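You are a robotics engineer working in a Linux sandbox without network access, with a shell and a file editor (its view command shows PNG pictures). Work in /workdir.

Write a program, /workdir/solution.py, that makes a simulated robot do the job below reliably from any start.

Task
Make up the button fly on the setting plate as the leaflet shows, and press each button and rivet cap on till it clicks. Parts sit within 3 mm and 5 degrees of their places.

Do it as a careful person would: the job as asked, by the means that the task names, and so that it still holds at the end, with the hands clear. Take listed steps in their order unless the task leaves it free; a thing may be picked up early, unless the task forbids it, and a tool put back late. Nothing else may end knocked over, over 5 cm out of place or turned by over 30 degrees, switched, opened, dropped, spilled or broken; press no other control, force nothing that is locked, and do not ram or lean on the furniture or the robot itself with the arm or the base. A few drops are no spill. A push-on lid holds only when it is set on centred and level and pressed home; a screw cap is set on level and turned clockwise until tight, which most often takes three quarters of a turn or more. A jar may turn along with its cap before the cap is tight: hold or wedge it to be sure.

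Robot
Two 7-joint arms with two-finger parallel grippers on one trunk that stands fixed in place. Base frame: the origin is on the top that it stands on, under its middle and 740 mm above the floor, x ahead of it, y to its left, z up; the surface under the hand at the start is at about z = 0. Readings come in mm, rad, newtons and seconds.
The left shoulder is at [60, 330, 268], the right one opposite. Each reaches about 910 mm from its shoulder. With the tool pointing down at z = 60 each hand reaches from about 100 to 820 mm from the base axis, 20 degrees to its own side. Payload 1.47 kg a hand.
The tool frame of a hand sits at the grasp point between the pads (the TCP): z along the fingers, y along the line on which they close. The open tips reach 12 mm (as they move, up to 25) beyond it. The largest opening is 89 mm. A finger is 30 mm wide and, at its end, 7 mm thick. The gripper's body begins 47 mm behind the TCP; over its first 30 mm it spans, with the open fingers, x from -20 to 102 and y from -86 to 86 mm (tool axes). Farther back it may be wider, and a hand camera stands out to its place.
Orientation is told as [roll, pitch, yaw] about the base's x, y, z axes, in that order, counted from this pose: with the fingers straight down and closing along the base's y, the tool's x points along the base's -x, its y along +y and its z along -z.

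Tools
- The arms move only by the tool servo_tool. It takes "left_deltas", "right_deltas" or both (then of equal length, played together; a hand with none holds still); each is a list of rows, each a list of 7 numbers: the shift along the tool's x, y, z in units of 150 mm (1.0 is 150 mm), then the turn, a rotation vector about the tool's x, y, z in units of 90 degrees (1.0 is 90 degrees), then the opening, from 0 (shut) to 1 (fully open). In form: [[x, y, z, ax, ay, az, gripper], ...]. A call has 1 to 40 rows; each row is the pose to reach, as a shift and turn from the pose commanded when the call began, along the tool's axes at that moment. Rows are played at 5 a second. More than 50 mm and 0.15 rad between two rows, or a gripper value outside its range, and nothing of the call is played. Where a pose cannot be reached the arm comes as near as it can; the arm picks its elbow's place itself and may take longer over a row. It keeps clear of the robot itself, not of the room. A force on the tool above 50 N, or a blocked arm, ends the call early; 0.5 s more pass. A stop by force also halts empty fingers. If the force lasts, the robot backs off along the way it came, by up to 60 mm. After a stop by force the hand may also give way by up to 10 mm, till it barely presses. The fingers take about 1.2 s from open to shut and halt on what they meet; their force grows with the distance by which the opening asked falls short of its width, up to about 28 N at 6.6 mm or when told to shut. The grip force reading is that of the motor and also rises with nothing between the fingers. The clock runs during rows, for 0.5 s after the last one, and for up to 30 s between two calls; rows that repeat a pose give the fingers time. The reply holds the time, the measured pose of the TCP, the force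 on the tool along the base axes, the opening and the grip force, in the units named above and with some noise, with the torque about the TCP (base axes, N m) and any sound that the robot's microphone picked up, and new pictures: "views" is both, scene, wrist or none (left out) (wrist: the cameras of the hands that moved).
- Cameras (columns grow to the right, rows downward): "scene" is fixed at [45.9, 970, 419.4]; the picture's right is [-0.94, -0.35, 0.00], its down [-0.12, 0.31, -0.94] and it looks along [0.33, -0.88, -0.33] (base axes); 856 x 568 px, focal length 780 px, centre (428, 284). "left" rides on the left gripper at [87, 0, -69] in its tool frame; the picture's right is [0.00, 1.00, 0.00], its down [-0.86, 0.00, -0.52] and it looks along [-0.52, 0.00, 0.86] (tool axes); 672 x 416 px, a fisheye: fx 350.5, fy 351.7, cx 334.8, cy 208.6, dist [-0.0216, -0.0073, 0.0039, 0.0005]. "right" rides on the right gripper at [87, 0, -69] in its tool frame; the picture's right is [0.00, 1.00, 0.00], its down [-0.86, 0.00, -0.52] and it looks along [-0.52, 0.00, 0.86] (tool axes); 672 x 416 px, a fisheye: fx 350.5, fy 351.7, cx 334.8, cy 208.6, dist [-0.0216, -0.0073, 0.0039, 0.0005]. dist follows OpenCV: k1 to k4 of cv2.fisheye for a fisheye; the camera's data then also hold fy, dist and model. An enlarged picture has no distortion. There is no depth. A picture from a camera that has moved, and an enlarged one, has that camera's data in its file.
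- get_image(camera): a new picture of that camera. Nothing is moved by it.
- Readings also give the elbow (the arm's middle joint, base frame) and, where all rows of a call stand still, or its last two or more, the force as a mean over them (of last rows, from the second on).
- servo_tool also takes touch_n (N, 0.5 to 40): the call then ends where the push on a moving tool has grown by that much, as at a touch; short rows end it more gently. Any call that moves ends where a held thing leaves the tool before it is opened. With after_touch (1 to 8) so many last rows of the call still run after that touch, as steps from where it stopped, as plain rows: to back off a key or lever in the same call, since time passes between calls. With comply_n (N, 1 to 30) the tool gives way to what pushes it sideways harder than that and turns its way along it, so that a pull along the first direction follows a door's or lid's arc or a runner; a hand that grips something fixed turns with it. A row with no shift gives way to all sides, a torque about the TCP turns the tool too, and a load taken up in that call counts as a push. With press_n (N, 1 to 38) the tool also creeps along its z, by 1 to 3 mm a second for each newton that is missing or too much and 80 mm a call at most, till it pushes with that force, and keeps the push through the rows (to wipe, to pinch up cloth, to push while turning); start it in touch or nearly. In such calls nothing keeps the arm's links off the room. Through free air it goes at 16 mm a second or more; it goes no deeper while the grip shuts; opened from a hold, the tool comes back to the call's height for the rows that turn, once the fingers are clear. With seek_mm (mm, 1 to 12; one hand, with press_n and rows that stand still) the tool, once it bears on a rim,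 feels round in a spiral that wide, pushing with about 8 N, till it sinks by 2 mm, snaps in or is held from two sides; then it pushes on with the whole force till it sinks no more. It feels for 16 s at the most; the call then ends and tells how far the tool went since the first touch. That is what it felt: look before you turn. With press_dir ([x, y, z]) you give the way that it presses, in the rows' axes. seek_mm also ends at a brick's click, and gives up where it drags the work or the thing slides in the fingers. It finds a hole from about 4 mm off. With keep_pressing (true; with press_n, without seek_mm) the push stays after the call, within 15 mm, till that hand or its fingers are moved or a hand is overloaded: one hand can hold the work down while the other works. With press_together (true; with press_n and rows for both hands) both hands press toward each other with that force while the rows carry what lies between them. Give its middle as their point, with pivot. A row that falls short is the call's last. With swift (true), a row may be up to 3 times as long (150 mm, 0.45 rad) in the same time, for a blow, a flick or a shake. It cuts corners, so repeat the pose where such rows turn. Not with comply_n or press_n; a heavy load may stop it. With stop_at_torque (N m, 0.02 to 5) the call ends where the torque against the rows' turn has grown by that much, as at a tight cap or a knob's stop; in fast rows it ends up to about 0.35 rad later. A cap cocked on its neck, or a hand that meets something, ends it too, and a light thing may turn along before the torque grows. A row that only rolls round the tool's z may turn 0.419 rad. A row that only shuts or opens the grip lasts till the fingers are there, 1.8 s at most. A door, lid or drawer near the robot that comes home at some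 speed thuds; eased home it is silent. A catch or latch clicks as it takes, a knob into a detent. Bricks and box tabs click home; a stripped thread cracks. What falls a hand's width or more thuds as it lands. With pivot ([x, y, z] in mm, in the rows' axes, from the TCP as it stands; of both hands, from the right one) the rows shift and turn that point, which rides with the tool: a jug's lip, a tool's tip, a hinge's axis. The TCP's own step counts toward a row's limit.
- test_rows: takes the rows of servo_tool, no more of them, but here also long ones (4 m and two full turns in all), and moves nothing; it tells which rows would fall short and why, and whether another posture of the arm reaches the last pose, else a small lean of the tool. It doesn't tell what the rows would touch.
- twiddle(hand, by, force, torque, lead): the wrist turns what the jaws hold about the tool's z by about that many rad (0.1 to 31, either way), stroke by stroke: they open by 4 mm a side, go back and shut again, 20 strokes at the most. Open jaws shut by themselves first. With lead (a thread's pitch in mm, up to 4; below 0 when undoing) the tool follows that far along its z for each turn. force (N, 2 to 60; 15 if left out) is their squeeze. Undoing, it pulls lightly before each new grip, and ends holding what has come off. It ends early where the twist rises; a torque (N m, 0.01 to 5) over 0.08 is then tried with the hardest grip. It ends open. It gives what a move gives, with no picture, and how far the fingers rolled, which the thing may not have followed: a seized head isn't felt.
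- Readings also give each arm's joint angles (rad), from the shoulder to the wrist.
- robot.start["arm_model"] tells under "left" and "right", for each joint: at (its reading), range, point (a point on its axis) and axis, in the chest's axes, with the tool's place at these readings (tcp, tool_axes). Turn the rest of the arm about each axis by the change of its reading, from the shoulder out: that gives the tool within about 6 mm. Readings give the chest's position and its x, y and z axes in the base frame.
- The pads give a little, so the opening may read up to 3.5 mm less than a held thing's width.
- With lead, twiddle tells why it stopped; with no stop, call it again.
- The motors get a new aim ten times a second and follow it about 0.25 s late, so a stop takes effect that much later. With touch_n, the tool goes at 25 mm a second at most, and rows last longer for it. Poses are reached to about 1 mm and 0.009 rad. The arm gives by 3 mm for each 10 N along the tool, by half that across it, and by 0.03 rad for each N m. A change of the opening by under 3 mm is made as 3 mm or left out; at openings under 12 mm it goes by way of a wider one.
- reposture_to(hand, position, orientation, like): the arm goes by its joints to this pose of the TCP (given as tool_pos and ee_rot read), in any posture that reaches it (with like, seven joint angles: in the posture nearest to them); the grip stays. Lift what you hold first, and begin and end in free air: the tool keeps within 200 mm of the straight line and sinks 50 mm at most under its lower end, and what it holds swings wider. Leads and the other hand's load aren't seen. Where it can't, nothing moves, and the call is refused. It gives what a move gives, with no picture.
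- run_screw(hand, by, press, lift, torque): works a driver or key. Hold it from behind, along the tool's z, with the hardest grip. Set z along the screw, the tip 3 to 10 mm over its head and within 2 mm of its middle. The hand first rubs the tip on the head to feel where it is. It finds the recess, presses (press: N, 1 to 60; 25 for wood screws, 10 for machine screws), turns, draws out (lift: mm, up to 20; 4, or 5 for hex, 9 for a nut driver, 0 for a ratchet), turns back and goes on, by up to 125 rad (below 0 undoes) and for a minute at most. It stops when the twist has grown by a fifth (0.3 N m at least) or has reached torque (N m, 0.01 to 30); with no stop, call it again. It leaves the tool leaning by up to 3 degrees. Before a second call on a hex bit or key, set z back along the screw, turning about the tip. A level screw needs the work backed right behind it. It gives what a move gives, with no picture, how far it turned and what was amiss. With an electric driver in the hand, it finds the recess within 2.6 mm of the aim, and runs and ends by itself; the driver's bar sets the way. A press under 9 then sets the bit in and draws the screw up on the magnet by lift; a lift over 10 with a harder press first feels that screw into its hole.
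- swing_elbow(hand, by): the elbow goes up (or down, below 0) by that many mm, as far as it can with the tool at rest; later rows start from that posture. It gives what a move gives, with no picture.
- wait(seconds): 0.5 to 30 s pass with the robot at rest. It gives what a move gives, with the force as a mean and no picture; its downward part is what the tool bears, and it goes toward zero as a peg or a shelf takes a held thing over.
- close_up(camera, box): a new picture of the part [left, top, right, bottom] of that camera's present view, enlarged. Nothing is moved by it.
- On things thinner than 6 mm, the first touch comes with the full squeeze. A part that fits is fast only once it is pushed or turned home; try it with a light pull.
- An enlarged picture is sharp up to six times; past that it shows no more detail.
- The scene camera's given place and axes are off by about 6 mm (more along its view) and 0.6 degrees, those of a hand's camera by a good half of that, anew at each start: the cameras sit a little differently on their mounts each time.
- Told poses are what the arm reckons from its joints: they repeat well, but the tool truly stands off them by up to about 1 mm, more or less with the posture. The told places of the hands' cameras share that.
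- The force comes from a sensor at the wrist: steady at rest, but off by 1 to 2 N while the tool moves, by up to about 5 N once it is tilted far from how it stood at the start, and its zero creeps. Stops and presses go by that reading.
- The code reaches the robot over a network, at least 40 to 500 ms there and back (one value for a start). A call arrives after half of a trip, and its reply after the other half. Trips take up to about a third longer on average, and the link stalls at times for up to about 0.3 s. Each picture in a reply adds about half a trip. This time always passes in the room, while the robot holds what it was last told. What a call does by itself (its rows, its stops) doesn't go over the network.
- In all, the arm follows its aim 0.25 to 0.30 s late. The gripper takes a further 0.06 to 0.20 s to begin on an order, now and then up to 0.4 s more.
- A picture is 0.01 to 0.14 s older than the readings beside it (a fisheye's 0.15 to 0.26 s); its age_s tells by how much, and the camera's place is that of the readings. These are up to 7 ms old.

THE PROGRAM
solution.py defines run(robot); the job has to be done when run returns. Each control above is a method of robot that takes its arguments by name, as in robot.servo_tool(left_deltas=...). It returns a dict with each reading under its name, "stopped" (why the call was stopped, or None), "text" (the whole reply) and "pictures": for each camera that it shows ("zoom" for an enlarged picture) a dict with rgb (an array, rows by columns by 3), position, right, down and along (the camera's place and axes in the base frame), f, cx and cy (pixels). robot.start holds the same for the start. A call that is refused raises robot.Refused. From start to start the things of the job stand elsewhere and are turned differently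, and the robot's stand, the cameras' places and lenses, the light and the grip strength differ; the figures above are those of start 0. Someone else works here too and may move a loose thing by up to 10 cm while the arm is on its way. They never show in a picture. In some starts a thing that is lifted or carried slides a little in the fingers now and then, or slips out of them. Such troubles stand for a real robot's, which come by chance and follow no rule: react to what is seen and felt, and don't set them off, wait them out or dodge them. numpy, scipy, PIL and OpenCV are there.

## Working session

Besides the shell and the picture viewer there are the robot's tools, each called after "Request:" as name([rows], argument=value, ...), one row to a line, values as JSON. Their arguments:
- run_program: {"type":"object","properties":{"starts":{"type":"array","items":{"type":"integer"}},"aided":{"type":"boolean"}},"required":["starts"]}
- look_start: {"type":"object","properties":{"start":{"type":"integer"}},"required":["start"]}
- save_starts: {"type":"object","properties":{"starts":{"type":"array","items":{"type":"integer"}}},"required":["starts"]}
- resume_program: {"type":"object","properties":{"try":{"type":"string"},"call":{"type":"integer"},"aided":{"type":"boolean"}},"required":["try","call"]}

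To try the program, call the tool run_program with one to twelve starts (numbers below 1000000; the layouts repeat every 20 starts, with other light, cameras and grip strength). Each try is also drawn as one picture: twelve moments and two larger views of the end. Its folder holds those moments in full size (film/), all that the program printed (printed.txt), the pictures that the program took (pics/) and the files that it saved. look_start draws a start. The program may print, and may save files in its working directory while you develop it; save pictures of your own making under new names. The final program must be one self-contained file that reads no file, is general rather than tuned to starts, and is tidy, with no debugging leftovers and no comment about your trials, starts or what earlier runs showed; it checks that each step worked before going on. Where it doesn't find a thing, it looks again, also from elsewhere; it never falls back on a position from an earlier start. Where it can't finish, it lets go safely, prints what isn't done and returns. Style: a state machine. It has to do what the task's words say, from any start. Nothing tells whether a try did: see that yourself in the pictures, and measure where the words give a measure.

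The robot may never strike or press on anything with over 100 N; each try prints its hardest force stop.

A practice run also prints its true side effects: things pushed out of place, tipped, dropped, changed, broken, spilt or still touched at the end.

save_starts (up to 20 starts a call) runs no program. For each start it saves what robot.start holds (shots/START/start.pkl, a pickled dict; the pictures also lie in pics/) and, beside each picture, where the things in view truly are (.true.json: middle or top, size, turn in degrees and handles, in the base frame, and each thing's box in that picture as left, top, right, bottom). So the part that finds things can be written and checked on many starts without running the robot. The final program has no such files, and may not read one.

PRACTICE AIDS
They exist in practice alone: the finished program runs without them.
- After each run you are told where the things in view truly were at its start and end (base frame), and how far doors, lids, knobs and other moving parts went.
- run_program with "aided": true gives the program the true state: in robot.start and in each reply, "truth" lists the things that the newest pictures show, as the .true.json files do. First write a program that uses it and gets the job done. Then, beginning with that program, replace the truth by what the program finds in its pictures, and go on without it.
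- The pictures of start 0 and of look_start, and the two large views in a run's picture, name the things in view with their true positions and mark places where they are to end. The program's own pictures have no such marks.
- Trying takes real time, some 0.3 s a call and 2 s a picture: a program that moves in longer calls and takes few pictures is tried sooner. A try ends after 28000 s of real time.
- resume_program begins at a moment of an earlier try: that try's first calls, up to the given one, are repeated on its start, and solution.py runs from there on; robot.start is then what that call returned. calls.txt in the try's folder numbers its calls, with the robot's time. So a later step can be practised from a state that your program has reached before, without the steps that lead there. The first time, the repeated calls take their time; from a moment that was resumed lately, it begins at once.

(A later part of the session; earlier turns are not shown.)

```bash
cd /workdir; cat dev/src/60_find.py
```

```text
# --------------------------------------------------------------------------------------------
# Finding things
# --------------------------------------------------------------------------------------------

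LEVEL = (30, 30, 0.02, 1e-4, 1e-4, 0.2)  # slack of a thing known to lie level at its height
FREE = (5, 5, 5, 0.3, 0.3, 0.3)
FAINT, PLAIN = 0.42, 0.68  # how clearly a part must show where it is expected, and where it is not


def stoutest(matches):
    return max(matches, key=lambda match: match.evidence)


class Finder:
    """Looks for the things on the table and keeps the bench up to date."""

    def __init__(self, bench, planner):
        self.bench, self.planner = bench, planner
        self.searches = 0

    def look(self, arm, points=None, margin=0.0, without=None):
        return arm.view(arm.shot(points, margin), self.bench.supports(without).blocks)

    def find_furniture(self, arm, shot):
        """Find the plate, the mat under it and the leaflet behind it in a picture from high up."""
        view = arm.view(shot, self.bench.fixed)
        below = view.eye + view.camera[:3, 2] * (PLATE_TOP - view.eye[2]) / view.camera[2, 2] / 2
        below[2] = PLATE_TOP
        plate = fit(PLATE, guess_holed(PLATE, below, 300, view), [view], LEVEL, 2)
        pose = plate.pose @ shift(PLATE.middle - PLATE.thickness * UP)
        for axis in np.eye(3)[[0, 1, 0]]:
            pose = clearest(MAT, pose @ shift(np.outer(spread(90, 1), axis)), view)
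        mat = fit(MAT, pose, [view], LEVEL, 1.5)
        pose = mat.pose @ shift((MAT.high[0] + 70, 0, 2 - MAT.thickness))
        slope = turn("y", -LEAFLET_SLOPE)
        for moves in (shift(grid(spread(60, 1), 0)) @ turn("z", spread(6, 0.5) * DEGREE),
                      shift(grid([0], spread(120, 1))),
                      shift(grid(spread(6, 1), 0)) @ turn("z", spread(2, 0.25) * DEGREE)):
            pose = clearest(LEAFLET, pose @ moves.reshape(-1, 4, 4) @ slope, view) @ inverse(slope)
        leaflet = fit(LEAFLET, pose @ slope, [view], LEVEL, 1.5)
        if min(plate.share, mat.share, leaflet.share) < 0.35:
            return False
        self.bench.plate = self.bench.plate or Part(PLATE, plate.pose)
        self.bench.mat, self.bench.leaflet = Part(MAT, mat.pose), Part(LEAFLET, leaflet.pose)
        return True

    def calibrate(self, arm, sets_frame):
        """Find how the camera sits on the hand, from views of the plate's rings all round."""
        plate, sightings = self.bench.plate, []
        rings = apply(plate.pose, PLATE.holes)
        middle = (rings.min(axis=0) + rings.max(axis=0)) / 2
        rolls = np.linspace(2.3, -2.3, 5) * np.sign(arm.joints[6])
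        for roll, distance, aside in zip(rolls, (220, 330, 220, 330, 220), (0, -110, 0, 90, 0)):
            self.planner.look_at(middle + aside * plate.pose[:3, 1], distance, 15 * DEGREE, arms=[arm],
                                 penalty=lambda _, joints: 3 * abs(joints[:, 6] - roll))
            shot = arm.shot(rings, 22)
            view = arm.view(shot, [])
            match = fit(PLATE, guess_holed(PLATE, middle, 120, view), [view], FREE, 1.5)
            if match.share > 0.6:
                seen = view.sees(apply(match.pose, PLATE.holes))
                rays = apply(inverse(view.camera) @ match.pose, PLATE.holes[seen])
                sightings.append((shift(arm.bias) @ shot[1], PLATE.holes[seen], unit(rays)))
        if len(sightings) < 4:
            raise Setback(f"the {arm.side} camera does not make out the plate's rings")

        def poses(errors):
            return (nudged(arm.told_mount, errors[:3], errors[3:6] / 200, arm.told_mount[:3, 3]),
                    nudged(plate.pose, np.append(errors[6:8], 0), UP * errors[8] / 200, middle))

        def misses(errors):
            mount, pose = poses(errors)
            return np.concatenate([np.cross(apply(inverse(tool @ mount) @ pose, holes), rays).ravel()
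                                   for tool, holes, rays in sightings] + [errors[:6] / 30])

        solution = least_squares(misses, np.zeros(9), loss="soft_l1", f_scale=0.3)
        arm.mount, pose = poses(solution.x)
        if sets_frame:
            plate.pose = pose
        else:
            arm.correct(-np.append(solution.x[6:8], 0))

    def _merit(self, match):
        """A small part's evidence, with a premium for standing upright on something."""
        supports = self.bench.supports()
        sunk = max(0, -supports.distance(apply(match.pose, match.shape.cloud)).min() - 1.5)
        level = self.bench.level_at(match.pose[:3, 3] + 1.5 * circle(4))
        standing = tilt_of(match.pose) < 6 * DEGREE and abs(match.pose[2, 3] - level).min() < 2
        return match.evidence + 5 * standing - 3 * sunk

    def identify(self, point, views, metal):
        """The small part that best explains what shows at this point of the last view.
        The match's share is how clearly it shows."""
        self._trim_mat(point, views[-1])
        sight = (views[-1].eye - point) / (views[-1].eye - point)[2]
        levels = np.unique(self.bench.level_at(point + grid(spread(24, 8), spread(24, 8))))
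        places = [(point + sight * (level + 5 - point[2]), level) for level in levels]
        places = [(place, level) for place, level in places
                  if level in self.bench.level_at(place + 6 * circle(8))] or places
        slack = (3, 3, 0.5 if len(views) == 1 else 2, 0.2, 0.2, 0.2)
        best = max((fit(shape, pose, views, slack, 0.6)
                    for shape in SMALL if shape.metal == metal for place, level in places
                    for axes in ([UP], directions(250))
                    for pose in guess_turned(shape, axes, place, views, level)), key=self._merit)
        best = self._stood(best, views[-1])
        best.share = clarity(best.shape, best.pose, views[-1])
        rings = apply(self.bench.plate.pose, PLATE.holes)
        if best.shape in PINS and length(rings - best.pose[:3, 3]).min() < 10:
            best.share = clarity(SHAFTS[best.shape], best.pose, views[-1])  # a recess mimics a head
        return best

    def _stood(self, match, view):
        """Fit a part that lies flat on its face again, with its height and tilt known."""
        shape, tilt = match.shape, tilt_of(match.pose)
        if min(tilt, np.pi - tilt) > 5 * DEGREE:
            return match
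        middle = apply(match.pose, shape.middle)
        rises = self.bench.level_at(middle + 2 * circle(4)) + shape.height / 2 - middle[2]
        rise, sight = rises[abs(rises).argmin()], view.eye - middle
        if abs(rise) > 1.6:
            return match
        pose = (shift(middle + sight * rise / sight[2]) @ along(UP if tilt < 1 else -UP)
                @ shift(-shape.middle))
        return fit(shape, pose, [view], LEVEL, 0.4)

    def identify_flat(self, shape, point, view):
        """The pose of the denim or the patch that best explains what shows round this point."""
        sight = (view.eye - point) / (view.eye - point)[2]
        ticks = spread(shape.radius / 2, 6)
        places = [point + sight * (level + shape.thickness - point[2]) for level in
                  {REST_TOPS[shape], *self.bench.level_at(point + grid(ticks, ticks)).ravel()}]
        level = stoutest(fit(shape, guess_holed(shape, place, shape.radius + 15, view), [view], LEVEL, 3)
                         for place in places)
        aslant = fit(shape, level.pose, [view], FREE, 3)
        return aslant if aslant.share > level.share + 0.15 else level

    def refit(self, part, view, least=FAINT):
        """Bring the part's pose up to date with a new view. Tells whether it shows there."""
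        sights = [unit(old.eye - part.middle) @ unit(view.eye - part.middle) for old in part.views]
        views = [part.views[np.argmin(sights)], view] if part.views else [view]
        if part.shape in SMALL:
            match = self.identify(part.middle, views, part.shape.metal)
        else:
            match = self.identify_flat(part.shape, part.middle, view)
        if match.share > least:
            part.shape, part.pose, part.views = match.shape, match.pose, views
        return match.share > least

    def _trim_mat(self, point, view):
        """Where the mat's edge is close by, take its place from the same view as the part's."""
        mat = self.bench.mat
        if abs((abs(apply(inverse(mat.pose), point)) - MAT.high)[:2].max()) < 22:
            match = fit(MAT, mat.pose, [view], (1, 1, 0.02, 1e-4, 1e-4, 1e-4), 0.8)
            mat.pose = match.pose if match.share > 0.55 else mat.pose

    def study(self, part, least=FAINT):
        """Look at a part from another side. Tells whether it shows there."""
        point, before = part.middle, [view.eye for view in part.views[-1:]]

        def penalty(eyes, _):
            return sum(12 * np.maximum(0, 0.55 - length(unit(eyes - point) - unit(eye - point)))
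                       for eye in before)

        arm = self.planner.look_at(point, 180 + part.shape.radius, 27 * DEGREE, penalty)
        return self.refit(part, self.look(arm, point, part.shape.radius + 14, without=part), least)

    def seat_in(self, view, seat):
        """A seat's pose as this view shows it, by the plate's rings while they are bare."""
        pose = self.bench.plate.pose
        if seat.shape in PINS or seat.shape is DENIM:
            yaw = 0.01 if seat.shape is DENIM else 1e-4
            match = fit(PLATE, pose, [view], (3, 3, 0.02, 1e-4, 1e-4, yaw), 1.0)
            if match.share < 0.45:
                raise Setback("the plate's ring is not where it was")
            pose = match.pose
        return pose @ seat.place

    @staticmethod
    def held_in(view, arm, shape, in_hand):
        """How a part sits between the pads, where it can only have slid or swung."""
        axes = arm.pose[:3, :3]
        return inverse(arm.pose) @ stoutest(
            fit(shape, arm.pose @ in_hand, [view], slack, capture, axes)
            for slack, capture in (((0.6, 0.3, 0.15, 0.01, 0.01, 0.01), 0.5),
                                   ((3, 0.5, 2, 0.02, 0.2, 0.02), 2))).pose

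    def is_seated(self, view, seat):
        """Whether a part shows in its seat; a pin must not stand cocked on the recess's rim."""
        shape = seat.shape
        if shape not in PINS:
            pose = self.bench.plate.pose @ seat.place
            match = fit(shape, pose, [view], (3, 3, 2, 0.03, 0.03, 0.03), 1.5)
            misses = length(apply(match.pose, shape.holes) - apply(pose, shape.holes))
            return match.share > 0.45 and misses.max() < 3
        pose, cock = self.seat_in(view, seat), np.arcsin(RECESS / 2 / shape.radius)
        cocked = pose @ turn("z", full_turn(8)) @ shift((1.3, 0, RECESS / 2)) @ turn("y", -cock)
        seated, *rivals = (fit(SHAFTS[shape], guess, [view], (0.2, 0.2, *LEVEL[2:]), 0.4)
                           for guess in (pose, *cocked))
        return (seated.share > max(0.4, *(rival.share - 0.03 for rival in rivals))
                and length((seated.pose - pose)[:3, 3]) < 0.8)

    def _scan(self, arm, wanted):
        """Add the new parts in a picture to the bench; gives the view and the doubtful parts."""
        bench, wide = self.bench, self.look(arm)
        ticks = spread(wide.eye[2] + 30, 1)
        points = apply(shift(wide.eye * (1, 1, 0)) @ turn("z", yaw_of(bench.mat.pose)),
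                       grid(ticks, ticks, 10))
        for shape in (DENIM, PATCH):
            for point in find_swatches(wide, points, shape):
                if shape in wanted():
                    view = self.look(arm, point, shape.radius + 20)
                    match = self.identify_flat(shape, point, view)
                    if match.share > FAINT and view.sees(apply(match.pose, shape.holes)).mean() > 0.7:
                        bench.add(Part(shape, match.pose, [view]))
        close_ups, doubtful = [], []
        for point in self._new_spots(wide, points):
            if len(doubtful) > 5 or not set(SMALL) & set(wanted()):
                break
            shown = [view for view in close_ups if view.frames(point, 16 / view.grain(point))]
            view = shown[0] if shown else self.look(arm, point, 30)
            close_ups.append(view)
            match = self.identify(point, [view], metal_at(view, point))
            part = Part(match.shape, match.pose, [view])
            if match.share < PLAIN:
                doubtful.append((match.share, part))
            elif self._is_new(part):
                bench.add(part)
        return wide, doubtful

    def _new_spots(self, view, points):
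        """The spots in a view that no known part explains, likeliest first. Those on patterned
        things come last, and count only once a part can have been dropped there."""
        bench, spots = self.bench, []
        known = [part.middle for part in bench.loose if part.shape in SMALL]
        known += [part.middle for part in bench.fitted if part.shape in (BUTTON, CAP)]
        flats = [part for part in bench.loose + bench.fitted if part.shape not in SMALL]
        patterned = Solids(bench.rests + [block for part in flats + [
            bench.leaflet, Part(DENIM, bench.plate.pose)] for block in part.blocks()])
        for strength, point in find_spots(view, points):
            if not view.frames(point, 12) or length((point - view.eye)[:2]) > view.eye[2]:
                continue
            point = bench.hit(view.eye, point)
            if patterned.distance(point) < 6.5:
                strength *= 0.3 * (self.searches > 1)
            if (strength and view.sees(point) and point[0] > 0
                    and Solids(bench.bounds + bench.fixed[1:]).distance(point) > 6.5
                    and all(length(np.cross(point - k, unit(view.eye - k))) > 9 for k in known)):
                spots.append((strength, point))
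        return [point for _, point in sorted(spots, key=lambda spot: -spot[0])]

    def _is_new(self, part):
        rivals = self.bench.loose + [old for old in self.bench.fitted if old.shape is part.shape]
        return all(length(part.middle - old.middle) > 8 for old in rivals if old.shape in SMALL)

    def search(self, near, wanted):
        """Look over the table, beginning near a point, till no shape is `wanted()` any more."""
        left_end = apply(self.bench.mat.pose, MAT.corners)[:, 1].max()
        cells = grid(np.arange(50, 600, 20), np.arange(-410, left_end, 20), 12).reshape(-1, 3)
        cells = cells[~self.bench.supports().hide(cells + FAR * UP, cells + 20 * UP)]
        cells[:, 2] = self.bench.level_at(cells) + 5
        untried, target, doubtful = np.ones(len(cells), bool), np.append(near[:2], 25), []
        slant = (6, 20, 12)[self.searches % 3] * DEGREE
        self.searches += 1
        for count in range(1, 15):
            with contextlib.suppress(NoViewpoint):
                wide, more = self._scan(self.planner.look_at(target, 300, slant), wanted)
                unseen = ~wide.sees(cells, 20) | (length((cells - wide.eye)[:, :2]) > 0.8 * wide.eye[2])
                cells, untried, doubtful = cells[unseen], untried[unseen], doubtful + more
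            untried &= length(cells - target) > 70
            if count % 4 == 0 or not untried.any():
                self._settle(doubtful, wanted)
            if not wanted() or not untried.any():
                return
            gains = (length(cells[:, None] - cells) < 130).sum(axis=1) * untried
            target = cells[(gains / (150 + length(cells - near)) ** 2).argmax()]

    def _settle(self, doubtful, wanted):
        """Take a closer look at the likeliest of the doubtful parts, and drop them all."""
        doubtful.sort(key=lambda doubt: -doubt[0])
        likeliest = (part for share, part in doubtful if share > FAINT and self._is_new(part)
                     and any(shape.metal == part.shape.metal for shape in SMALL if shape in wanted()))
        for part in itertools.islice(likeliest, 4):
            with contextlib.suppress(NoViewpoint):
                if self.study(part, PLAIN - 0.06) and self._is_new(part):
                    self.bench.add(part)
        doubtful.clear()
```

```bash
cd /workdir; cat dev/src/70_job.py dev/src/90_debug.py; cat dev/build.sh dev/ed.py dev/replay.py dev/env.py
```

```text
# --------------------------------------------------------------------------------------------
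# The job
# --------------------------------------------------------------------------------------------

TOUCH = 2.0
PRESS_FORCES = (6, 12, 19, 26, 32, 37, 41, 44)
SETBACKS_A_STEP = 12


class Seat:
    """Where a part belongs, in the plate's frame, and the part once it is there."""

    def __init__(self, shape, place, height):
        self.shape, self.place, self.part = shape, shift((*place, height)), None


def leaflet_seats():
    stack = DENIM.thickness + PATCH.thickness
    return ([Seat(TACK, place, -RECESS) for place in ROW]
            + [Seat(POST, place, -RECESS) for place in PAIR]
            + [Seat(DENIM, ROW[0], DENIM.thickness), Seat(PATCH, np.mean(PAIR, axis=0), stack)]
            + [Seat(BUTTON, place, DENIM.thickness) for place in ROW]
            + [Seat(CAP, place, stack) for place in PAIR])


def raised(pose, height):
    return shift(height * UP) @ pose


class Job:
    """The state machine. Each state is a method that gives the next state, or raises Setback."""

    def __init__(self, robot):
        self.arms = [Arm(robot, "right"), Arm(robot, "left")]
        self.bench = Bench(np.array([arm.chain.shoulder for arm in self.arms]))
        self.planner = Planner(self.bench, self.arms)
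        self.finder = Finder(self.bench, self.planner)
        self.seats, self.uncalibrated = leaflet_seats(), list(self.arms)
        self.overview = self.seat = self.part = self.grip = self.in_hand = self.target = None
        self.last_seen = None
        self.setbacks = self.glances = self.tries = 0

    def run(self):
        state = self.survey
        while state:
            try:
                state = state()
            except Setback as setback:
                print(f"{state.__name__}: {setback}")
                self.setbacks += 1
                state = self.recover if self.setbacks < SETBACKS_A_STEP else self.finish

    # ---- getting ready

    def survey(self):
        """Find the plate, the mat and the leaflet from high up."""
        for arm in self.arms:
            arm.move(opening=0)
        for side in (80, 200, -40):
            point = np.array([320.0, side, 0.0])
            arm = self.planner.look_at(point, 490, 10 * DEGREE, arms=self.arms[:1],
                                       penalty=lambda eyes, _: (point[0] - eyes[:, 0]) / 10)
            self.overview = arm, arm.shot()
            if self.finder.find_furniture(*self.overview):
                return self.calibrate
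        raise Setback("the setting plate is not to be seen")

    def calibrate(self):
        """Touch the plate with one hand for its height, then look at the rings all round."""
        arm, plate = self.uncalibrated[0], self.bench.plate
        bare = apply(plate.pose, (PLATE.middle + PLATE.low) / 2 * (1, 1, 0) + finger_reach(0) * UP)
        _, pose, hover = self.planner.lowering(
            arm, shift(bare) @ turn("z", full_turn(24)) @ DOWN, arm.load, 0)
        self.planner.travel(arm, hover)
        if not arm.move((raised(pose, 4), 5), (raised(pose, -5), 0.5), touch=TOUCH):
            raise Setback("the plate is not where it was seen")
        arm.correct(UP * (pose - arm.pose)[2, 3])
        arm.move((hover, 15))
        self.finder.calibrate(arm, sets_frame=arm is self.arms[0])
        self.finder.find_furniture(*self.overview)
        self.uncalibrated.remove(arm)
        self.last_seen = plate.middle
        return self.calibrate if self.uncalibrated else self.search

    def search(self):
        """Look for all the parts that are still needed and not known."""
        self.finder.search(self.last_seen, self._missing)
        shape = self._open_seats()[0].shape
        if not any(part.shape is shape for part in self.bench.loose):
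            raise Setback(f"no {shape.name} is to be found")
        return self.choose

    def _open_seats(self):
        return [seat for seat in self.seats if seat.part is None]

    def _missing(self):
        needed = collections.Counter(seat.shape for seat in self._open_seats())
        return needed - collections.Counter(part.shape for part in self.bench.loose)

    # ---- taking a part

    def choose(self):
        """Choose the part for the next seat, the arm and the grip."""
        if not self._open_seats():
            return self.finish
        self.seat, self.part, self.glances = self._open_seats()[0], None, 0
        parts = [part for part in self.bench.loose if part.shape is self.seat.shape]
        if not parts:
            return self.search
        self.grip = self._best_grip(parts)
        self.part = self.grip.part if self.grip else parts[0]
        return self.approach if self.grip and self.grip.direct else self.study

    def _best_grip(self, parts):
        """The best grip from which a part can be fitted; else the best to set it down with."""
        seat = self.bench.plate.pose @ self.seat.place
        for direct in (True, False):
            grips = [self.planner.grip(arm, part, direct) for arm in self.arms for part in parts]
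            grips = [grip for grip in grips if grip]
            for grip in grips:
                cost = 0.0
                if direct:
                    in_hand = inverse(grip.pose) @ grip.part.pose
                    cost = self.planner.fitting(grip.arm, grip.part.shape, seat, in_hand, grip.width)[0]
                grip.direct = direct and np.isfinite(cost)
                grip.cost += min(cost, 30) + 4 * grip.arm.parked
            if grips:
                return min(grips, key=lambda grip: grip.cost)
        return None

    def study(self):
        """Look at a part that can't be fitted as it lies from two sides."""
        if not self.finder.study(self.part):
            raise Setback(f"the {self.part.shape.name} is no longer where it was")
        if self.part.shape is not self.seat.shape:
            return self.choose
        self.grip = self._best_grip([self.part])
        if not self.grip:
            raise Setback(f"there is no way to take the {self.part.shape.name}")
        return self.approach

    def approach(self):
        """Hover over the part, look at it again, and settle the grip."""
        grip, part, arm = self.grip, self.part, self.grip.arm
        self.planner.travel(arm, grip.hover)
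        arm.move(opening=opening_for(grip.width), hold=2)
        view = self.finder.look(arm, apply(part.pose, part.shape.cloud), 12, without=part)
        if not self.finder.refit(part, view):
            raise Setback(f"the {part.shape.name} is no longer where it was")
        self.glances += 1
        if part.shape is not self.seat.shape:
            return self.choose
        self.grip = self._best_grip([part])
        if not self.grip:
            raise Setback(f"there is no way to take the {part.shape.name}")
        change = inverse(grip.hover) @ self.grip.hover
        if self.grip.arm is arm and length(change[:3, 3]) < 15 and np.trace(change) > 3.9:
            return self.pick
        if self.glances > 2:
            self.planner.travel(self.grip.arm, self.grip.hover)
            return self.pick
        return self.approach

    def pick(self):
        """Come down round the part, shut the fingers on it and lift it."""
        grip, part, arm = self.grip, self.part, self.grip.arm
        self.planner.tried.append(grip.pose)
        arm.move((grip.hover, 5), (grip.pose @ shift(-4 * UP), 4), (grip.pose, 1),
                 opening=opening_for(grip.width), touch=3)
        if length((arm.pose - grip.pose)[:3, 3]) > 2:
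            raise Setback(f"the fingers met something beside the {part.shape.name}")
        arm.move(opening=0 if part.shape in SMALL else grip.width - 7)
        if not self._holding():
            raise Setback(f"the fingers read {arm.width} mm on the {part.shape.name}")
        miss = (inverse(arm.pose) @ grip.pose)[:3, 3] * (1, 0, 1)  # the pads centre it
        self._carry(shift(miss) @ inverse(grip.pose) @ part.pose)
        self.bench.loose.remove(part)
        self.last_seen, self.tries = part.middle, 0
        self._lift(arm)
        self._confirm_hold()
        return self.carry if grip.direct else self.set_down

    def _holding(self):
        return abs(self.grip.arm.width - self.grip.width) < 1.2 + 0.03 * self.grip.width

    def _confirm_hold(self):
        if not self._holding():
            raise Setback(f"the {self.part.shape.name} has left the fingers")
        self.last_seen = self.grip.arm.pose[:3, 3]

    def _carry(self, in_hand):
        """Note how the part sits in the hand, or with None that the hand is empty."""
        self.in_hand = in_hand
        held = in_hand is not None
        self.grip.arm.load = apply(in_hand, self.part.shape.cloud) if held else np.zeros((0, 3))

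    @staticmethod
    def _lift(arm):
        rise = HOVER - lowest(arm.aim, np.vstack([arm.load, finger_points(arm.width, arm.width)]))
        if rise > 4:
            arm.move((raised(arm.aim, 4), 2), (raised(arm.aim, rise), 10))

    def _let_go(self):
        """Open the fingers round the part, which becomes a loose one again, and lift them."""
        arm, part = self.grip.arm, self.part
        part.pose, part.views = arm.pose @ self.in_hand, []
        self.bench.loose.append(part)
        self._carry(None)
        widest = 2 * part.shape.radius + 3 if part.shape in SMALL else 0
        arm.move(opening=max(opening_for(self.grip.width), widest))
        self._lift(arm)

    def set_down(self):
        """Stand the part on a free spot, to take it again better."""
        arm, shape = self.grip.arm, self.part.shape
        cost, pose, hover = self.planner.setting_down(arm, shape, self.in_hand)
        if not np.isfinite(cost):
            raise Setback(f"there is no free spot for the {shape.name}")
        self.planner.travel(arm, hover)
        self._confirm_hold()
        arm.move((raised(pose, 4), 5), (raised(pose, -4), 0.6), touch=TOUCH)
        self._let_go()
        if shape in SMALL:
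            foot = self.part.middle * (1, 1, 0)
            self.part.pose = shift(foot + UP * self.bench.level_at(foot))
        return self.retry

    def retry(self):
        self.setbacks += 1
        return self.choose if self.setbacks < SETBACKS_A_STEP else self.finish

    # ---- fitting it

    def carry(self):
        """Take the part over its seat."""
        arm, shape = self.grip.arm, self.part.shape
        self.target = self.bench.plate.pose @ self.seat.place
        cost, _, hover = self.planner.fitting(arm, shape, self.target, self.in_hand, arm.width)
        if not np.isfinite(cost):
            return self.set_down
        self.planner.travel(arm, hover)
        self._confirm_hold()
        return self.align

    def _fitted_pose(self):
        """The tool's pose, nearest to its present one, that has the part in its seat."""
        yaw = yaw_of(inverse(self.target) @ self.grip.arm.aim @ self.in_hand)
        if self.part.shape not in SMALL:
            yaw = np.pi * round(yaw / np.pi)
        return self.target @ turn("z", yaw) @ inverse(self.in_hand)

    def align(self):
        """From close over the seat, see both the seat and how the part sits in the fingers."""
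        arm, shape = self.grip.arm, self.part.shape
        arm.move((raised(self._fitted_pose(), 20 if shape in SMALL else 48), 8), hold=2)
        self._confirm_hold()
        view = self.finder.look(arm, np.vstack([apply(arm.pose, arm.load),
                                                apply(self.target, shape.cloud)]), 10)
        seen = self.finder.held_in(view, arm, shape, self.in_hand)
        view.screens.blocks += Part(shape, arm.pose @ seen).blocks()
        self.target = self.finder.seat_in(view, self.seat)
        slid = length(apply(seen, shape.cloud) - arm.load).max()
        if shape in SMALL and slid > 1.5:
            self._carry(seen)
            self._lift(arm)
            return self.set_down
        if shape in SMALL:
            seen[:3, :3] = self.in_hand[:3, :3]
        self._carry(seen)
        return self.lower

    def lower(self):
        """Come down till the part touches, and judge by the height whether it went in."""
        arm, shape, pose = self.grip.arm, self.part.shape, self._fitted_pose()
        pose = pose @ shift(((0, 0, 0.6, -0.6)[self.tries % 4], 0, 0))
        slow_from, step = (RECESS + 2.5, 0.5) if shape in PINS else (12, 0.8)
        arm.move((raised(pose, 17), 2), (raised(pose, slow_from), 3), (raised(pose, -2.5), step),
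                 touch=TOUCH)
        self._confirm_hold()
        gap = (arm.pose - pose)[2, 3]
        if shape in (BUTTON, CAP) and gap < 4.6:
            return self.press
        if gap < (0.7 if shape in PINS else 2.5):
            self._let_go()
            return self.check
        self.tries += 1
        if self.tries % 4 == 0:
            raise Setback(f"the {shape.name} stops {gap:.1f} mm above its seat")
        if shape in PINS and gap > 1.2:  # it stood on the rim, which tells its depth in the hand
            self._carry(shift((0, 0, gap - RECESS)) @ self.in_hand)
        return self.align

    def press(self):
        """Push harder step by step till it clicks, steering against the arm's give."""
        arm, start = self.grip.arm, self.grip.arm.pose
        give, drift, lean = 0.35, np.zeros(3), np.zeros(3)  # each for a newton of push
        arm.clicked = False
        for force in PRESS_FORCES:
            sunk = raised(start, (arm.pose - start)[2, 3])
            aim = nudged(sunk, -force * (give * UP + drift), -force * lean, sunk[:3, 3])
            arm.move((aim, 1), hold=2, loaded=True)
            if arm.clicked:
                break
            push = max(arm.force[2], 4)
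            way = (arm.pose - aim)[:3, 3]
            give = np.clip(way[2] / push, 0.2, 0.8)
            drift = (way - 0.2 * arm.force) * (1, 1, 0) / (push + 2)
            lean = rotation_between(aim, arm.pose) * (1, 1, 0) / (push + 2)
        arm.move((raised(start, (arm.pose - start)[2, 3] + 0.3), 3), loaded=True)
        if not arm.clicked:
            raise Setback(f"the {self.part.shape.name} did not click")
        self._let_go()
        return self.tick_off

    def check(self):
        """See that the part sits in its seat."""
        arm, part = self.grip.arm, self.part
        view = self.finder.look(arm, apply(self.target, part.shape.cloud), 10, without=part)
        if self.finder.is_seated(view, self.seat):
            return self.tick_off
        print(f"check: the {part.shape.name} does not sit right")
        if not self.finder.refit(part, view):
            raise Setback(f"the {part.shape.name} is gone")
        return self.retry

    def tick_off(self):
        part = self.part
        self.bench.loose.remove(part)
        self.bench.fitted.append(part)
        part.pose, self.seat.part = self.bench.plate.pose @ self.seat.place, part
        self.part, self.setbacks = None, 0
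        return self.choose

    # ---- when something went wrong, and the end

    def recover(self):
        """Lift the hand clear, and forget what is no longer sure."""
        for arm in self.arms:
            arm.rest()
        if self.in_hand is not None and self._holding():
            self._lift(self.grip.arm)
            return self.set_down if self.part.shape in SMALL else self.carry
        if self.in_hand is not None:
            self._carry(None)
            self.last_seen = (self.last_seen + self.grip.arm.pose[:3, 3]) / 2
        for arm in self.arms:
            if arm.width > arm.opening + 1:
                arm.move(opening=min(arm.width + 8, FULL_OPENING))
            self._lift(arm)
        if self.part in self.bench.loose:
            self.bench.loose.remove(self.part)
            self.last_seen = self.part.middle
        self.part = None
        return self.survey if self.uncalibrated else self.search

    def finish(self):
        """Put down what is still held, take the hands away, and tell what is left undone."""
        with contextlib.suppress(Setback):
            if self.in_hand is not None:
                arm = self.grip.arm
                arm.move((raised(arm.aim, -min(lowest(arm.aim, arm.load) + 3, 150)), 4), touch=TOUCH)
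                self._let_go()
        for arm in self.arms:
            with contextlib.suppress(Setback):
                self._lift(arm)
                self.planner.park(arm)
        undone = collections.Counter(seat.shape.name for seat in self._open_seats())
        print("Not fitted: " + ", ".join(f"{count} x {name}" for name, count in undone.items())
              if undone else "The button fly is made up.")


def run(robot):
    Job(robot).run()


# ---------------- development only ----------------
import pickle, time, traceback
np.set_printoptions(suppress=True, precision=2, linewidth=250)
_S = {'job': None, 'n': 0, 'clock': 0, 't0': time.time()}
def _log(*a):
    with open('log.txt', 'a') as f: print('%6.1f' % _S['clock'], *a, file=f)
def _plain(x):
    if isinstance(x, View): return ('View', x.n)
    if isinstance(x, (Turned, Flat)): return ('Shape', x.name)
    if isinstance(x, Block): return ('Block', x.to_own, x.half, x.rounding)
    if isinstance(x, Part): return ('Part', x.shape.name, x.pose, [v.n for v in x.views])
    if isinstance(x, Match): return ('Match', x.shape.name, x.pose, x.share, x.evidence)
    if isinstance(x, Seat): return ('Seat', x.shape.name, x.place)
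    if isinstance(x, Arm): return ('Arm', {k: v for k, v in vars(x).items() if k not in ('robot', 'chain', 'lens')})
    if isinstance(x, (list, tuple)): return [_plain(y) for y in x]
    if isinstance(x, dict) or callable(x) or np.size(x) > 9999: return None
    return x
def _short(x):
    if isinstance(x, View): return 'v%d' % x.n
    if isinstance(x, (Turned, Flat)): return x.name
    if isinstance(x, Seat): return 'seat'
    if isinstance(x, Arm): return x.side
    if isinstance(x, Grip): return 'grip(%s %s direct=%s w=%s cost=%.1f lean=%.0f inhand=%s)' % (x.arm.side, _short(x.part), x.direct, x.width, x.cost, tilt_of(x.pose @ DOWN) / DEGREE, _short(inverse(x.pose) @ x.part.pose))
    if isinstance(x, (Part, Match)): return '%s%s/%.0f' % (x.shape.name, apply(x.pose, x.shape.middle), tilt_of(x.pose) / DEGREE) + (' s=%.2f e=%.0f' % (x.share, x.evidence) if isinstance(x, Match) else '')
    if isinstance(x, (list, tuple)): return '[' + ' '.join(_short(y) for y in x) + ']'
    if isinstance(x, np.ndarray) and x.shape == (4, 4): return '%s z%s' % (x[:3, 3], np.array2string(x[:3, 2], precision=3))
    if isinstance(x, dict) or callable(x) or np.size(x) > 99: return '.'
    return str(x)
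def _trace(cls, name):
    raw = cls.__dict__[name]; static = isinstance(raw, staticmethod); f = getattr(cls, name)
    def g(*a, **k):
        args = a if static else a[1:]
        b = _S['job'].bench
        rec = [name, _plain(args), {key: _plain(v) for key, v in vars(b).items()}]
        text = _short(args); t = time.time()
        r = f(*a, **k)
        _log('    ', name, text, '->', _short(r), '(%.1fs)' % (time.time() - t))
        with open('events.pkl', 'ab') as o: pickle.dump(rec + [None if isinstance(r, Grip) else _plain(r)], o)
        return r
    setattr(cls, name, staticmethod(g) if static else g)
for _n in ('identify', 'identify_flat', 'seat_in', 'held_in', 'is_seated', 'refit', 'find_furniture', '_scan', '_new_spots'): _trace(Finder, _n)
_trace(Job, '_best_grip')
_vi = View.__init__
def _view_init(self, picture, camera, screens):
    _vi(self, picture, camera, screens); _S['n'] += 1; self.n = _S['n']
    with open('views.pkl', 'ab') as o: pickle.dump((self.n, {k: v for k, v in picture.items() if k != 'rgb'}, camera, _plain(screens.blocks)), o)
View.__init__ = _view_init
_ac = Arm._call
def _call(self, control, **k):
    r = _ac(self, control, **k); _S['calls'] = _S.get('calls', 0) + 1
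    if 'clock' in r and self.side + '_tool_pos' in r:
        _S['clock'] = r['clock']; s = self.side + '_'
        _log('        #%d' % _S['calls'], control[:6], self.side, np.array(r[s + 'tool_pos']) + self.bias, 'rot', r[s + 'ee_rot'], 'F', r[s + 'contact_force'], 'w', r[s + 'width'], (r['stopped'] or '')[:110],
             *[l for l in r['text'].splitlines() if 'heard' in l], *(['q', np.array(r[s + 'joint angles']), 'dq %.2f' % abs(np.array(k['like']) - r[s + 'joint angles']).max()] if 'like' in k else []))
    return r
Arm._call = _call
_am = Arm.move
def _move(self, *legs, **k):
    if legs and (k.get('touch') or k.get('loaded')): _log('          aim', legs[-1][0][:3, 3], Rotation.from_matrix((legs[-1][0] @ DOWN)[:3, :3]).as_euler('xyz').round(3).tolist())
    return _am(self, *legs, **k)
Arm.move = _move
_ls = least_squares
def least_squares(f, x, **k):
    s = _ls(f, x, **k); _log('     BA', s.x, 'rms %.3f max %.2f n %d' % (np.sqrt((s.fun ** 2).mean() * 1.5), abs(s.fun).max(), len(s.fun))); return s
def _state(name):
    f = getattr(Job, name)
    def g(self):
        _log(name.upper(), 'real %.0f' % (time.time() - _S['t0']))
        try: return f(self)
        except Setback as e: _log('  SETBACK', name, e); raise
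        except Exception: _log(traceback.format_exc()); raise
    g.__name__ = name; setattr(Job, name, g)
for _n in [n for n in vars(Job) if not n.startswith('_') and n != 'run']: _state(_n)
def run(robot):
    _S['job'] = job = Job(robot)
    pickle.dump({k: v for k, v in robot.start.items()}, open('start.pkl', 'wb'))
    job.run()
    print('clock %.0f real %.0f views %d' % (_S['clock'], time.time() - _S['t0'], _S['n']))
#!/bin/bash
# usage: build.sh [debug files...]  (no args = final build)
cd /workdir/dev/src
cat 00_head.py 10_shapes.py 20_vision.py 30_bench.py 40_arm.py 50_plan.py 60_find.py 70_job.py "$@" > /workdir/solution.py
python -m py_compile /workdir/solution.py && wc -l /workdir/solution.py
def sub(f,a,b):
    p='/workdir/dev/src/'+f; s=open(p).read(); assert s.count(a)==1,(f,a,s.count(a)); open(p,'w').write(s.replace(a,b))
def between(f,a,b,new):
    "replace from the start of a up to (not including) b"
    p='/workdir/dev/src/'+f; s=open(p).read(); assert s.count(a)==1,(f,a,s.count(a)); i=s.index(a); j=s.index(b,i+1) if b else len(s); open(p,'w').write(s[:i]+new+s[j:])
exec(open('/workdir/dev/env.py').read())
SH={s.name:s for s in (*SMALL,PLATE,DENIM,PATCH,MAT,LEAFLET)}
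def loadall(p):
    out=[]
    with open(p,'rb') as f:
        while True:
            try: out.append(pickle.load(f))
            except EOFError: return out
class Run:
    def __init__(s,d):
        s.d=d=glob.glob('/workdir/runs/'+d)[0]; s.start=int(d.split('start')[1].split('_')[0]); s.V={v[0]:v for v in loadall(d+'/views.pkl')}; s.E=loadall(d+'/events.pkl')
        s.pics=[(f[:-5],json.load(open(f))) for f in sorted(glob.glob(d+'/pics/*.json')) if 'true' not in f]
    def file(s,n):
        m=s.V[n][1]; key=lambda j:np.r_[j['position'],j['f'],j['cx'],j['cy'],100*np.array(j['along'])]
        return min(s.pics,key=lambda p:abs(key(p[1])-key(m)).sum())[0]
    @functools.lru_cache(maxsize=6)
    def view(s,n):
        _,m,cam,scr=s.V[n]; d=dict(m); d['rgb']=cv2.imread(s.file(n)+'.png')[:,:,::-1].copy()
        v=View(d,cam,Solids(s.obj(scr))); v.rgb=d['rgb']; v.n=n; v.picture=d; return v
    def obj(s,x):
        if isinstance(x,list): return [s.obj(y) for y in x]
        if not isinstance(x,tuple): return x
        k=x[0]
        if k=='View': return s.view(x[1])
        if k=='Shape': return SH[x[1]]
        if k=='Block': b=Block.__new__(Block); b.to_own,b.half,b.rounding=x[1:]; return b
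        if k=='Part': p=Part(SH[x[1]],x[2]); p.vn=x[3]; return p
        if k=='Match': return Match(SH[x[1]],*x[2:])
        if k=='Seat': q=Seat(SH[x[1]],(0,0),0); q.place=x[2]; return q
        if k=='Arm': a=Arm.__new__(Arm); vars(a).update(x[1]); return a
    def bench(s,e):
        b=Bench(np.array([[60,330,268],[60,-330,268.]])); vars(b).update({k:s.obj(v) for k,v in e[2].items() if k not in('fixed','bounds')}); return b
    def events(s,name): return [e for e in s.E if e[0]==name]
    def truth(s,point):
        t=min([t for t in things(s.start) if t['name'] in NAMES],key=lambda t:length((np.array(t['centre'])-point)[:2]))
        return t,length((np.array(t['centre'])-point)[:2])
def short(m): return 'None' if m is None else '%s%s/%.0f s=%.2f e=%.0f'%(m.shape.name,apply(m.pose,m.shape.middle).round(1),tilt_of(m.pose)/DEGREE,m.share,m.evidence)
def label(im,t,y=14): cv2.putText(im,t,(2,y),0,0.45,(0,0,0),3,16); cv2.putText(im,t,(2,y),0,0.45,(0,255,255),1,16); return im
import sys,pickle,time,glob,json,os; sys.path.insert(0,'/workdir/dev')
for f in sorted(glob.glob('/workdir/dev/src/[0-7]*.py')): exec(compile(open(f).read(),f,'exec'))
from pic import load; from mont import mont; from truth import things
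np.set_printoptions(suppress=True,precision=2,linewidth=200)
class No:
    blocks=[]
    def hide(s,e,p): return np.zeros(p.shape[:-1],bool)
def paint(im,v,shape,pose,col=(0,255,0)):
    P,t,w=shape.outline(pose,v.eye)
    for u in v.pixels(P[v.sees(P)]): cv2.circle(im,tuple((u*16).astype(int).tolist()),14,col,-1,16,4)
    return im
def draw(v,shape,pose,size=280):
    im=paint(v.rgb[:,:,::-1].copy(),v,shape,pose)
    return cv2.getRectSubPix(im,(size,size),tuple(v.pixels(apply(pose,shape.middle)))) if size else im
NAMES={'button tack':TACK,'rivet post':POST,'jeans button':BUTTON,'rivet cap':CAP,'leather patch':PATCH,'denim fly piece':DENIM}
def corner(s):
    p=[t for t in things(s) if t['name']=='leather patch'][0]['centre']; return np.array([p[0]-94,p[1]+271.4,21])
```

```bash
cd /workdir/runs; ls; ls 007_start1; grep -n "PRESS" 007_start1/log.txt | head; awk '/PRESS/{c=22} c&&c--' 007_start1/log.txt | cut -c1-200 | head -70
```

```text
002_start0
003_start2
004_start2
005_start2
006_start2
006_start6
007_start1
007_start2
007_start7
calls.txt
events.pkl
film
film.png
log.txt
pics
printed.txt
solution.py
start.pkl
views.pkl
459: 432.1 PRESS real 535
495: 464.7 PRESS real 609
533: 501.2 PRESS real 694
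567: 531.9 PRESS real 750
603: 565.0 PRESS real 810
663: 616.5 PRESS real 902
722: 666.0 PRESS real 986
 432.1 PRESS real 535
 432.1           aim [364.38 179.95  53.64] [0.003, 0.002, 1.119]
 433.7         #266 servo_ left [365.28 179.55  55.54] rot [0.002, 0.002, 1.119] F [-0.5, -0.4, 4.2] w 18.9 
 433.7           aim [362.44 180.57  50.11] [0.005, 0.002, 1.119]
 435.8         #267 servo_ left [365.08 179.25  55.14] rot [-0.005, 0.002, 1.119] F [-0.2, -0.3, 10.3] w 18.9 
 435.8           aim [360.24 181.89  45.86] [0.018, 0.002, 1.119]
 437.8         #268 servo_ left [365.28 178.95  54.94] rot [0.0, -0.003, 1.12] F [0.0, -0.2, 17.8] w 18.9 
 437.8           aim [357.77 183.76  41.68] [0.027, 0.009, 1.119]
 440.0         #269 servo_ left [365.08 179.55  53.84] rot [0.0, 0.005, 1.117] F [2.0, -3.3, 22.1] w 18.9  heard: snap
 440.0           aim [364.38 179.95  54.14] [0.003, 0.002, 1.119]
 441.6         #270 servo_ left [364.18 179.85  54.34] rot [-0.002, -0.002, 1.119] F [-0.1, -0.6, 1.3] w 18.9 
 442.9         #271 servo_ left [364.18 179.85  54.24] rot [-0.002, -0.002, 1.117] F [-0.1, -0.4, 0.3] w 26.2 
 444.3         #272 servo_ left [364.28 179.95  75.04] rot [-0.002, -0.002, 1.117] F [0.1, -0.2, 0.5] w 26.2 
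 444.3 TICK_OFF real 579
 444.3 CHOOSE real 579
 444.3      _best_grip [[button[323.96 -87.55  14.3 ]/0 button[ 349.66 -135.04   14.3 ]/0 button[309.   -50.09  14.3 ]/0 button[ 308.51 -227.76   13.89]/1]] -> grip(left button[323.96 -87.55  14.3 ]/0
 444.3 APPROACH real 580
 447.4         #273 repost left [324.68 -86.65  75.84] rot [-0.002, -0.002, 0.173] F [0.4, 0.1, 0.2] w 26.2  q [ 0.98  0.3   0.02  2.14 -0.01  0.7  -1.96] dq 0.02
 449.2         #274 servo_ left [323.78 -87.55  75.64] rot [-0.002, -0.002, 0.173] F [0.3, 0.0, 0.5] w 26.2 
 449.2      identify [[323.96 -87.55  14.3 ] [v17 v87] brass] -> button[324.17 -87.66  14.3 ]/0 s=0.91 e=70 (1.1s)
 449.2      refit [button[323.96 -87.55  14.3 ]/0 v87] -> True (1.1s)
 449.2      _best_grip [[button[324.17 -87.66  14.3 ]/0]] -> grip(left button[324.17 -87.66  14.3 ]/0 direct=True w=19 cost=0.4 lean=0 inhand=[ 0.    0.   29.39] z[-0.  0. -1.]) (0.2s)
 464.7 PRESS real 609
 464.7           aim [364.08 141.95  53.14] [0.001, 0.0, 0.984]
 466.3         #283 servo_ left [365.08 141.35  55.14] rot [0.0, 0.0, 0.984] F [0.0, 0.5, 4.9] w 18.9 
 466.3           aim [362.34 143.16  50.24] [0.003, 0.0, 0.984]
 468.1         #284 servo_ left [365.08 141.65  54.74] rot [-0.005, 0.0, 0.984] F [0.5, 0.0, 7.8] w 18.9 
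 468.1           aim [358.96 144.89  43.78] [0.016, 0.0, 0.984]
 470.8         #285 servo_ left [364.58 142.05  54.34] rot [-0.003, 0.0, 0.984] F [0.6, -0.3, 18.9] w 18.9 
 470.8           aim [357.24 145.41  39.82] [0.025, 0.0, 0.984]
 472.8         #286 servo_ left [364.98 141.75  53.34] rot [0.002, 0.004, 0.984] F [0.2, -0.4, 25.3] w 18.2 
 472.8           aim [355.05 146.14  36.24] [0.028, -0.005, 0.984]
 474.8         #287 servo_ left [364.68 141.65  52.14] rot [0.0, -0.005, 0.988] F [1.2, 0.6, 29.9] w 18.2  heard: snap
 474.8           aim [364.08 141.95  52.44] [0.001, 0.0, 0.984]
 476.8         #288 servo_ left [364.58 141.85  52.54] rot [0.0, -0.001, 0.981] F [0.2, 0.1, 1.0] w 18.2 
 478.0         #289 servo_ left [364.48 141.85  52.44] rot [0.0, -0.001, 0.981] F [0.1, -0.1, 0.0] w 27.2 
 479.4         #290 servo_ left [364.78 142.05  75.64] rot [0.0, -0.001, 0.981] F [0.5, -0.1, 0.8] w 27.2 
 479.4 TICK_OFF real 663
 479.4 CHOOSE real 663
 479.4      _best_grip [[button[ 349.66 -135.04   14.3 ]/0 button[309.   -50.09  14.3 ]/0 button[ 308.51 -227.76   13.89]/1]] -> grip(left button[309.   -50.09  14.3 ]/0 direct=True w=19 cost=0.3 lean
 479.4 APPROACH real 664
 482.0         #291 repost left [310.18 -48.95  75.04] rot [0.004, 0.002, 0.433] F [0.4, -0.2, 0.1] w 27.2  q [ 0.95  0.2   0.03  2.29 -0.01  0.67 -1.71] dq 0.04
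 483.9         #292 servo_ left [308.98 -49.95  75.24] rot [0.004, 0.002, 0.433] F [0.5, -0.1, 0.0] w 27.2 
 483.9      identify [[309.   -50.09  14.3 ] [v31 v89] brass] -> button[309.2  -49.75  14.3 ]/0 s=0.91 e=74 (1.3s)
 501.2 PRESS real 694
 501.2           aim [364.78 104.05  53.34] [0.002, -0.0, 0.998]
 502.9         #301 servo_ left [365.48 103.35  54.84] rot [0.0, 0.0, 0.998] F [-0.3, -0.1, 4.2] w 18.9 
 502.9           aim [363.31 105.36  50.55] [0.006, 0.0, 0.998]
 504.7         #302 servo_ left [364.98 103.95  54.64] rot [-0.003, 0.0, 1.0] F [0.6, -0.1, 8.3] w 18.9 
 504.7           aim [361.92 106.62  45.29] [0.018, 0.0, 0.998]
 506.9         #303 servo_ left [365.08 103.75  53.54] rot [0.005, 0.0, 0.998] F [0.1, -1.0, 15.1] w 18.9  heard: snap
 506.9           aim [364.78 104.05  53.84] [0.002, -0.0, 0.998]
 508.4         #304 servo_ left [364.88 103.85  54.04] rot [0.002, 0.002, 1.0] F [0.0, -0.2, 1.6] w 18.9 
 509.6         #305 servo_ left [364.88 103.95  53.94] rot [0.002, 0.002, 1.0] F [0.2, -0.3, 0.3] w 27.5 
 511.0         #306 servo_ left [364.68 103.65  74.54] rot [0.0, 0.002, 1.0] F [0.0, -0.2, 0.2] w 27.5 
 511.0 TICK_OFF real 724
 511.0 CHOOSE real 724
 511.0      _best_grip [[button[ 349.66 -135.04   14.3 ]/0 button[ 308.51 -227.76   13.89]/1]] -> grip(left button[ 349.66 -135.04   14.3 ]/0 direct=True w=19 cost=0.5 lean=0 inhand=[ 0.    0.   29.39
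 511.0 APPROACH real 724
 513.8         #307 repost left [ 349.58 -134.85   75.54] rot [0.0, 0.002, -0.004] F [0.4, 0.1, 0.4] w 27.5  q [ 1.01  0.45  0.    1.9  -0.    0.79 -2.13] dq 0.00
 515.6         #308 servo_ left [ 349.58 -134.85   75.64] rot [0.0, 0.002, -0.004] F [0.4, 0.0, 0.5] w 27.5 
 515.6      identify [[ 349.66 -135.04   14.3 ] [v30 v91] brass] -> button[ 350.15 -134.85   14.3 ]/0 s=0.91 e=69 (1.1s)
 515.6      refit [button[ 349.66 -135.04   14.3 ]/0 v91] -> True (1.1s)
 515.6      _best_grip [[button[ 350.15 -134.85   14.3 ]/0]] -> grip(left button[ 350.15 -134.85   14.3 ]/0 direct=True w=19 cost=0.5 lean=0 inhand=[ 0.    0.   29.39] z[-0.  0. -1.]) (0.2s)
 515.6 PICK real 729
 515.6           aim [ 350.15 -134.85   38.39] [0.0, 0.0, -0.003]
 531.9 PRESS real 750
 531.9           aim [364.58  66.35  53.14] [0.0, 0.0, 0.77]
 533.5         #317 servo_ left [365.28  65.65  54.54] rot [-0.002, -0.002, 0.77] F [0.3, -0.4, 4.6] w 18.9 
 533.5           aim [363.41  67.47  50.89] [0.004, 0.004, 0.77]
```

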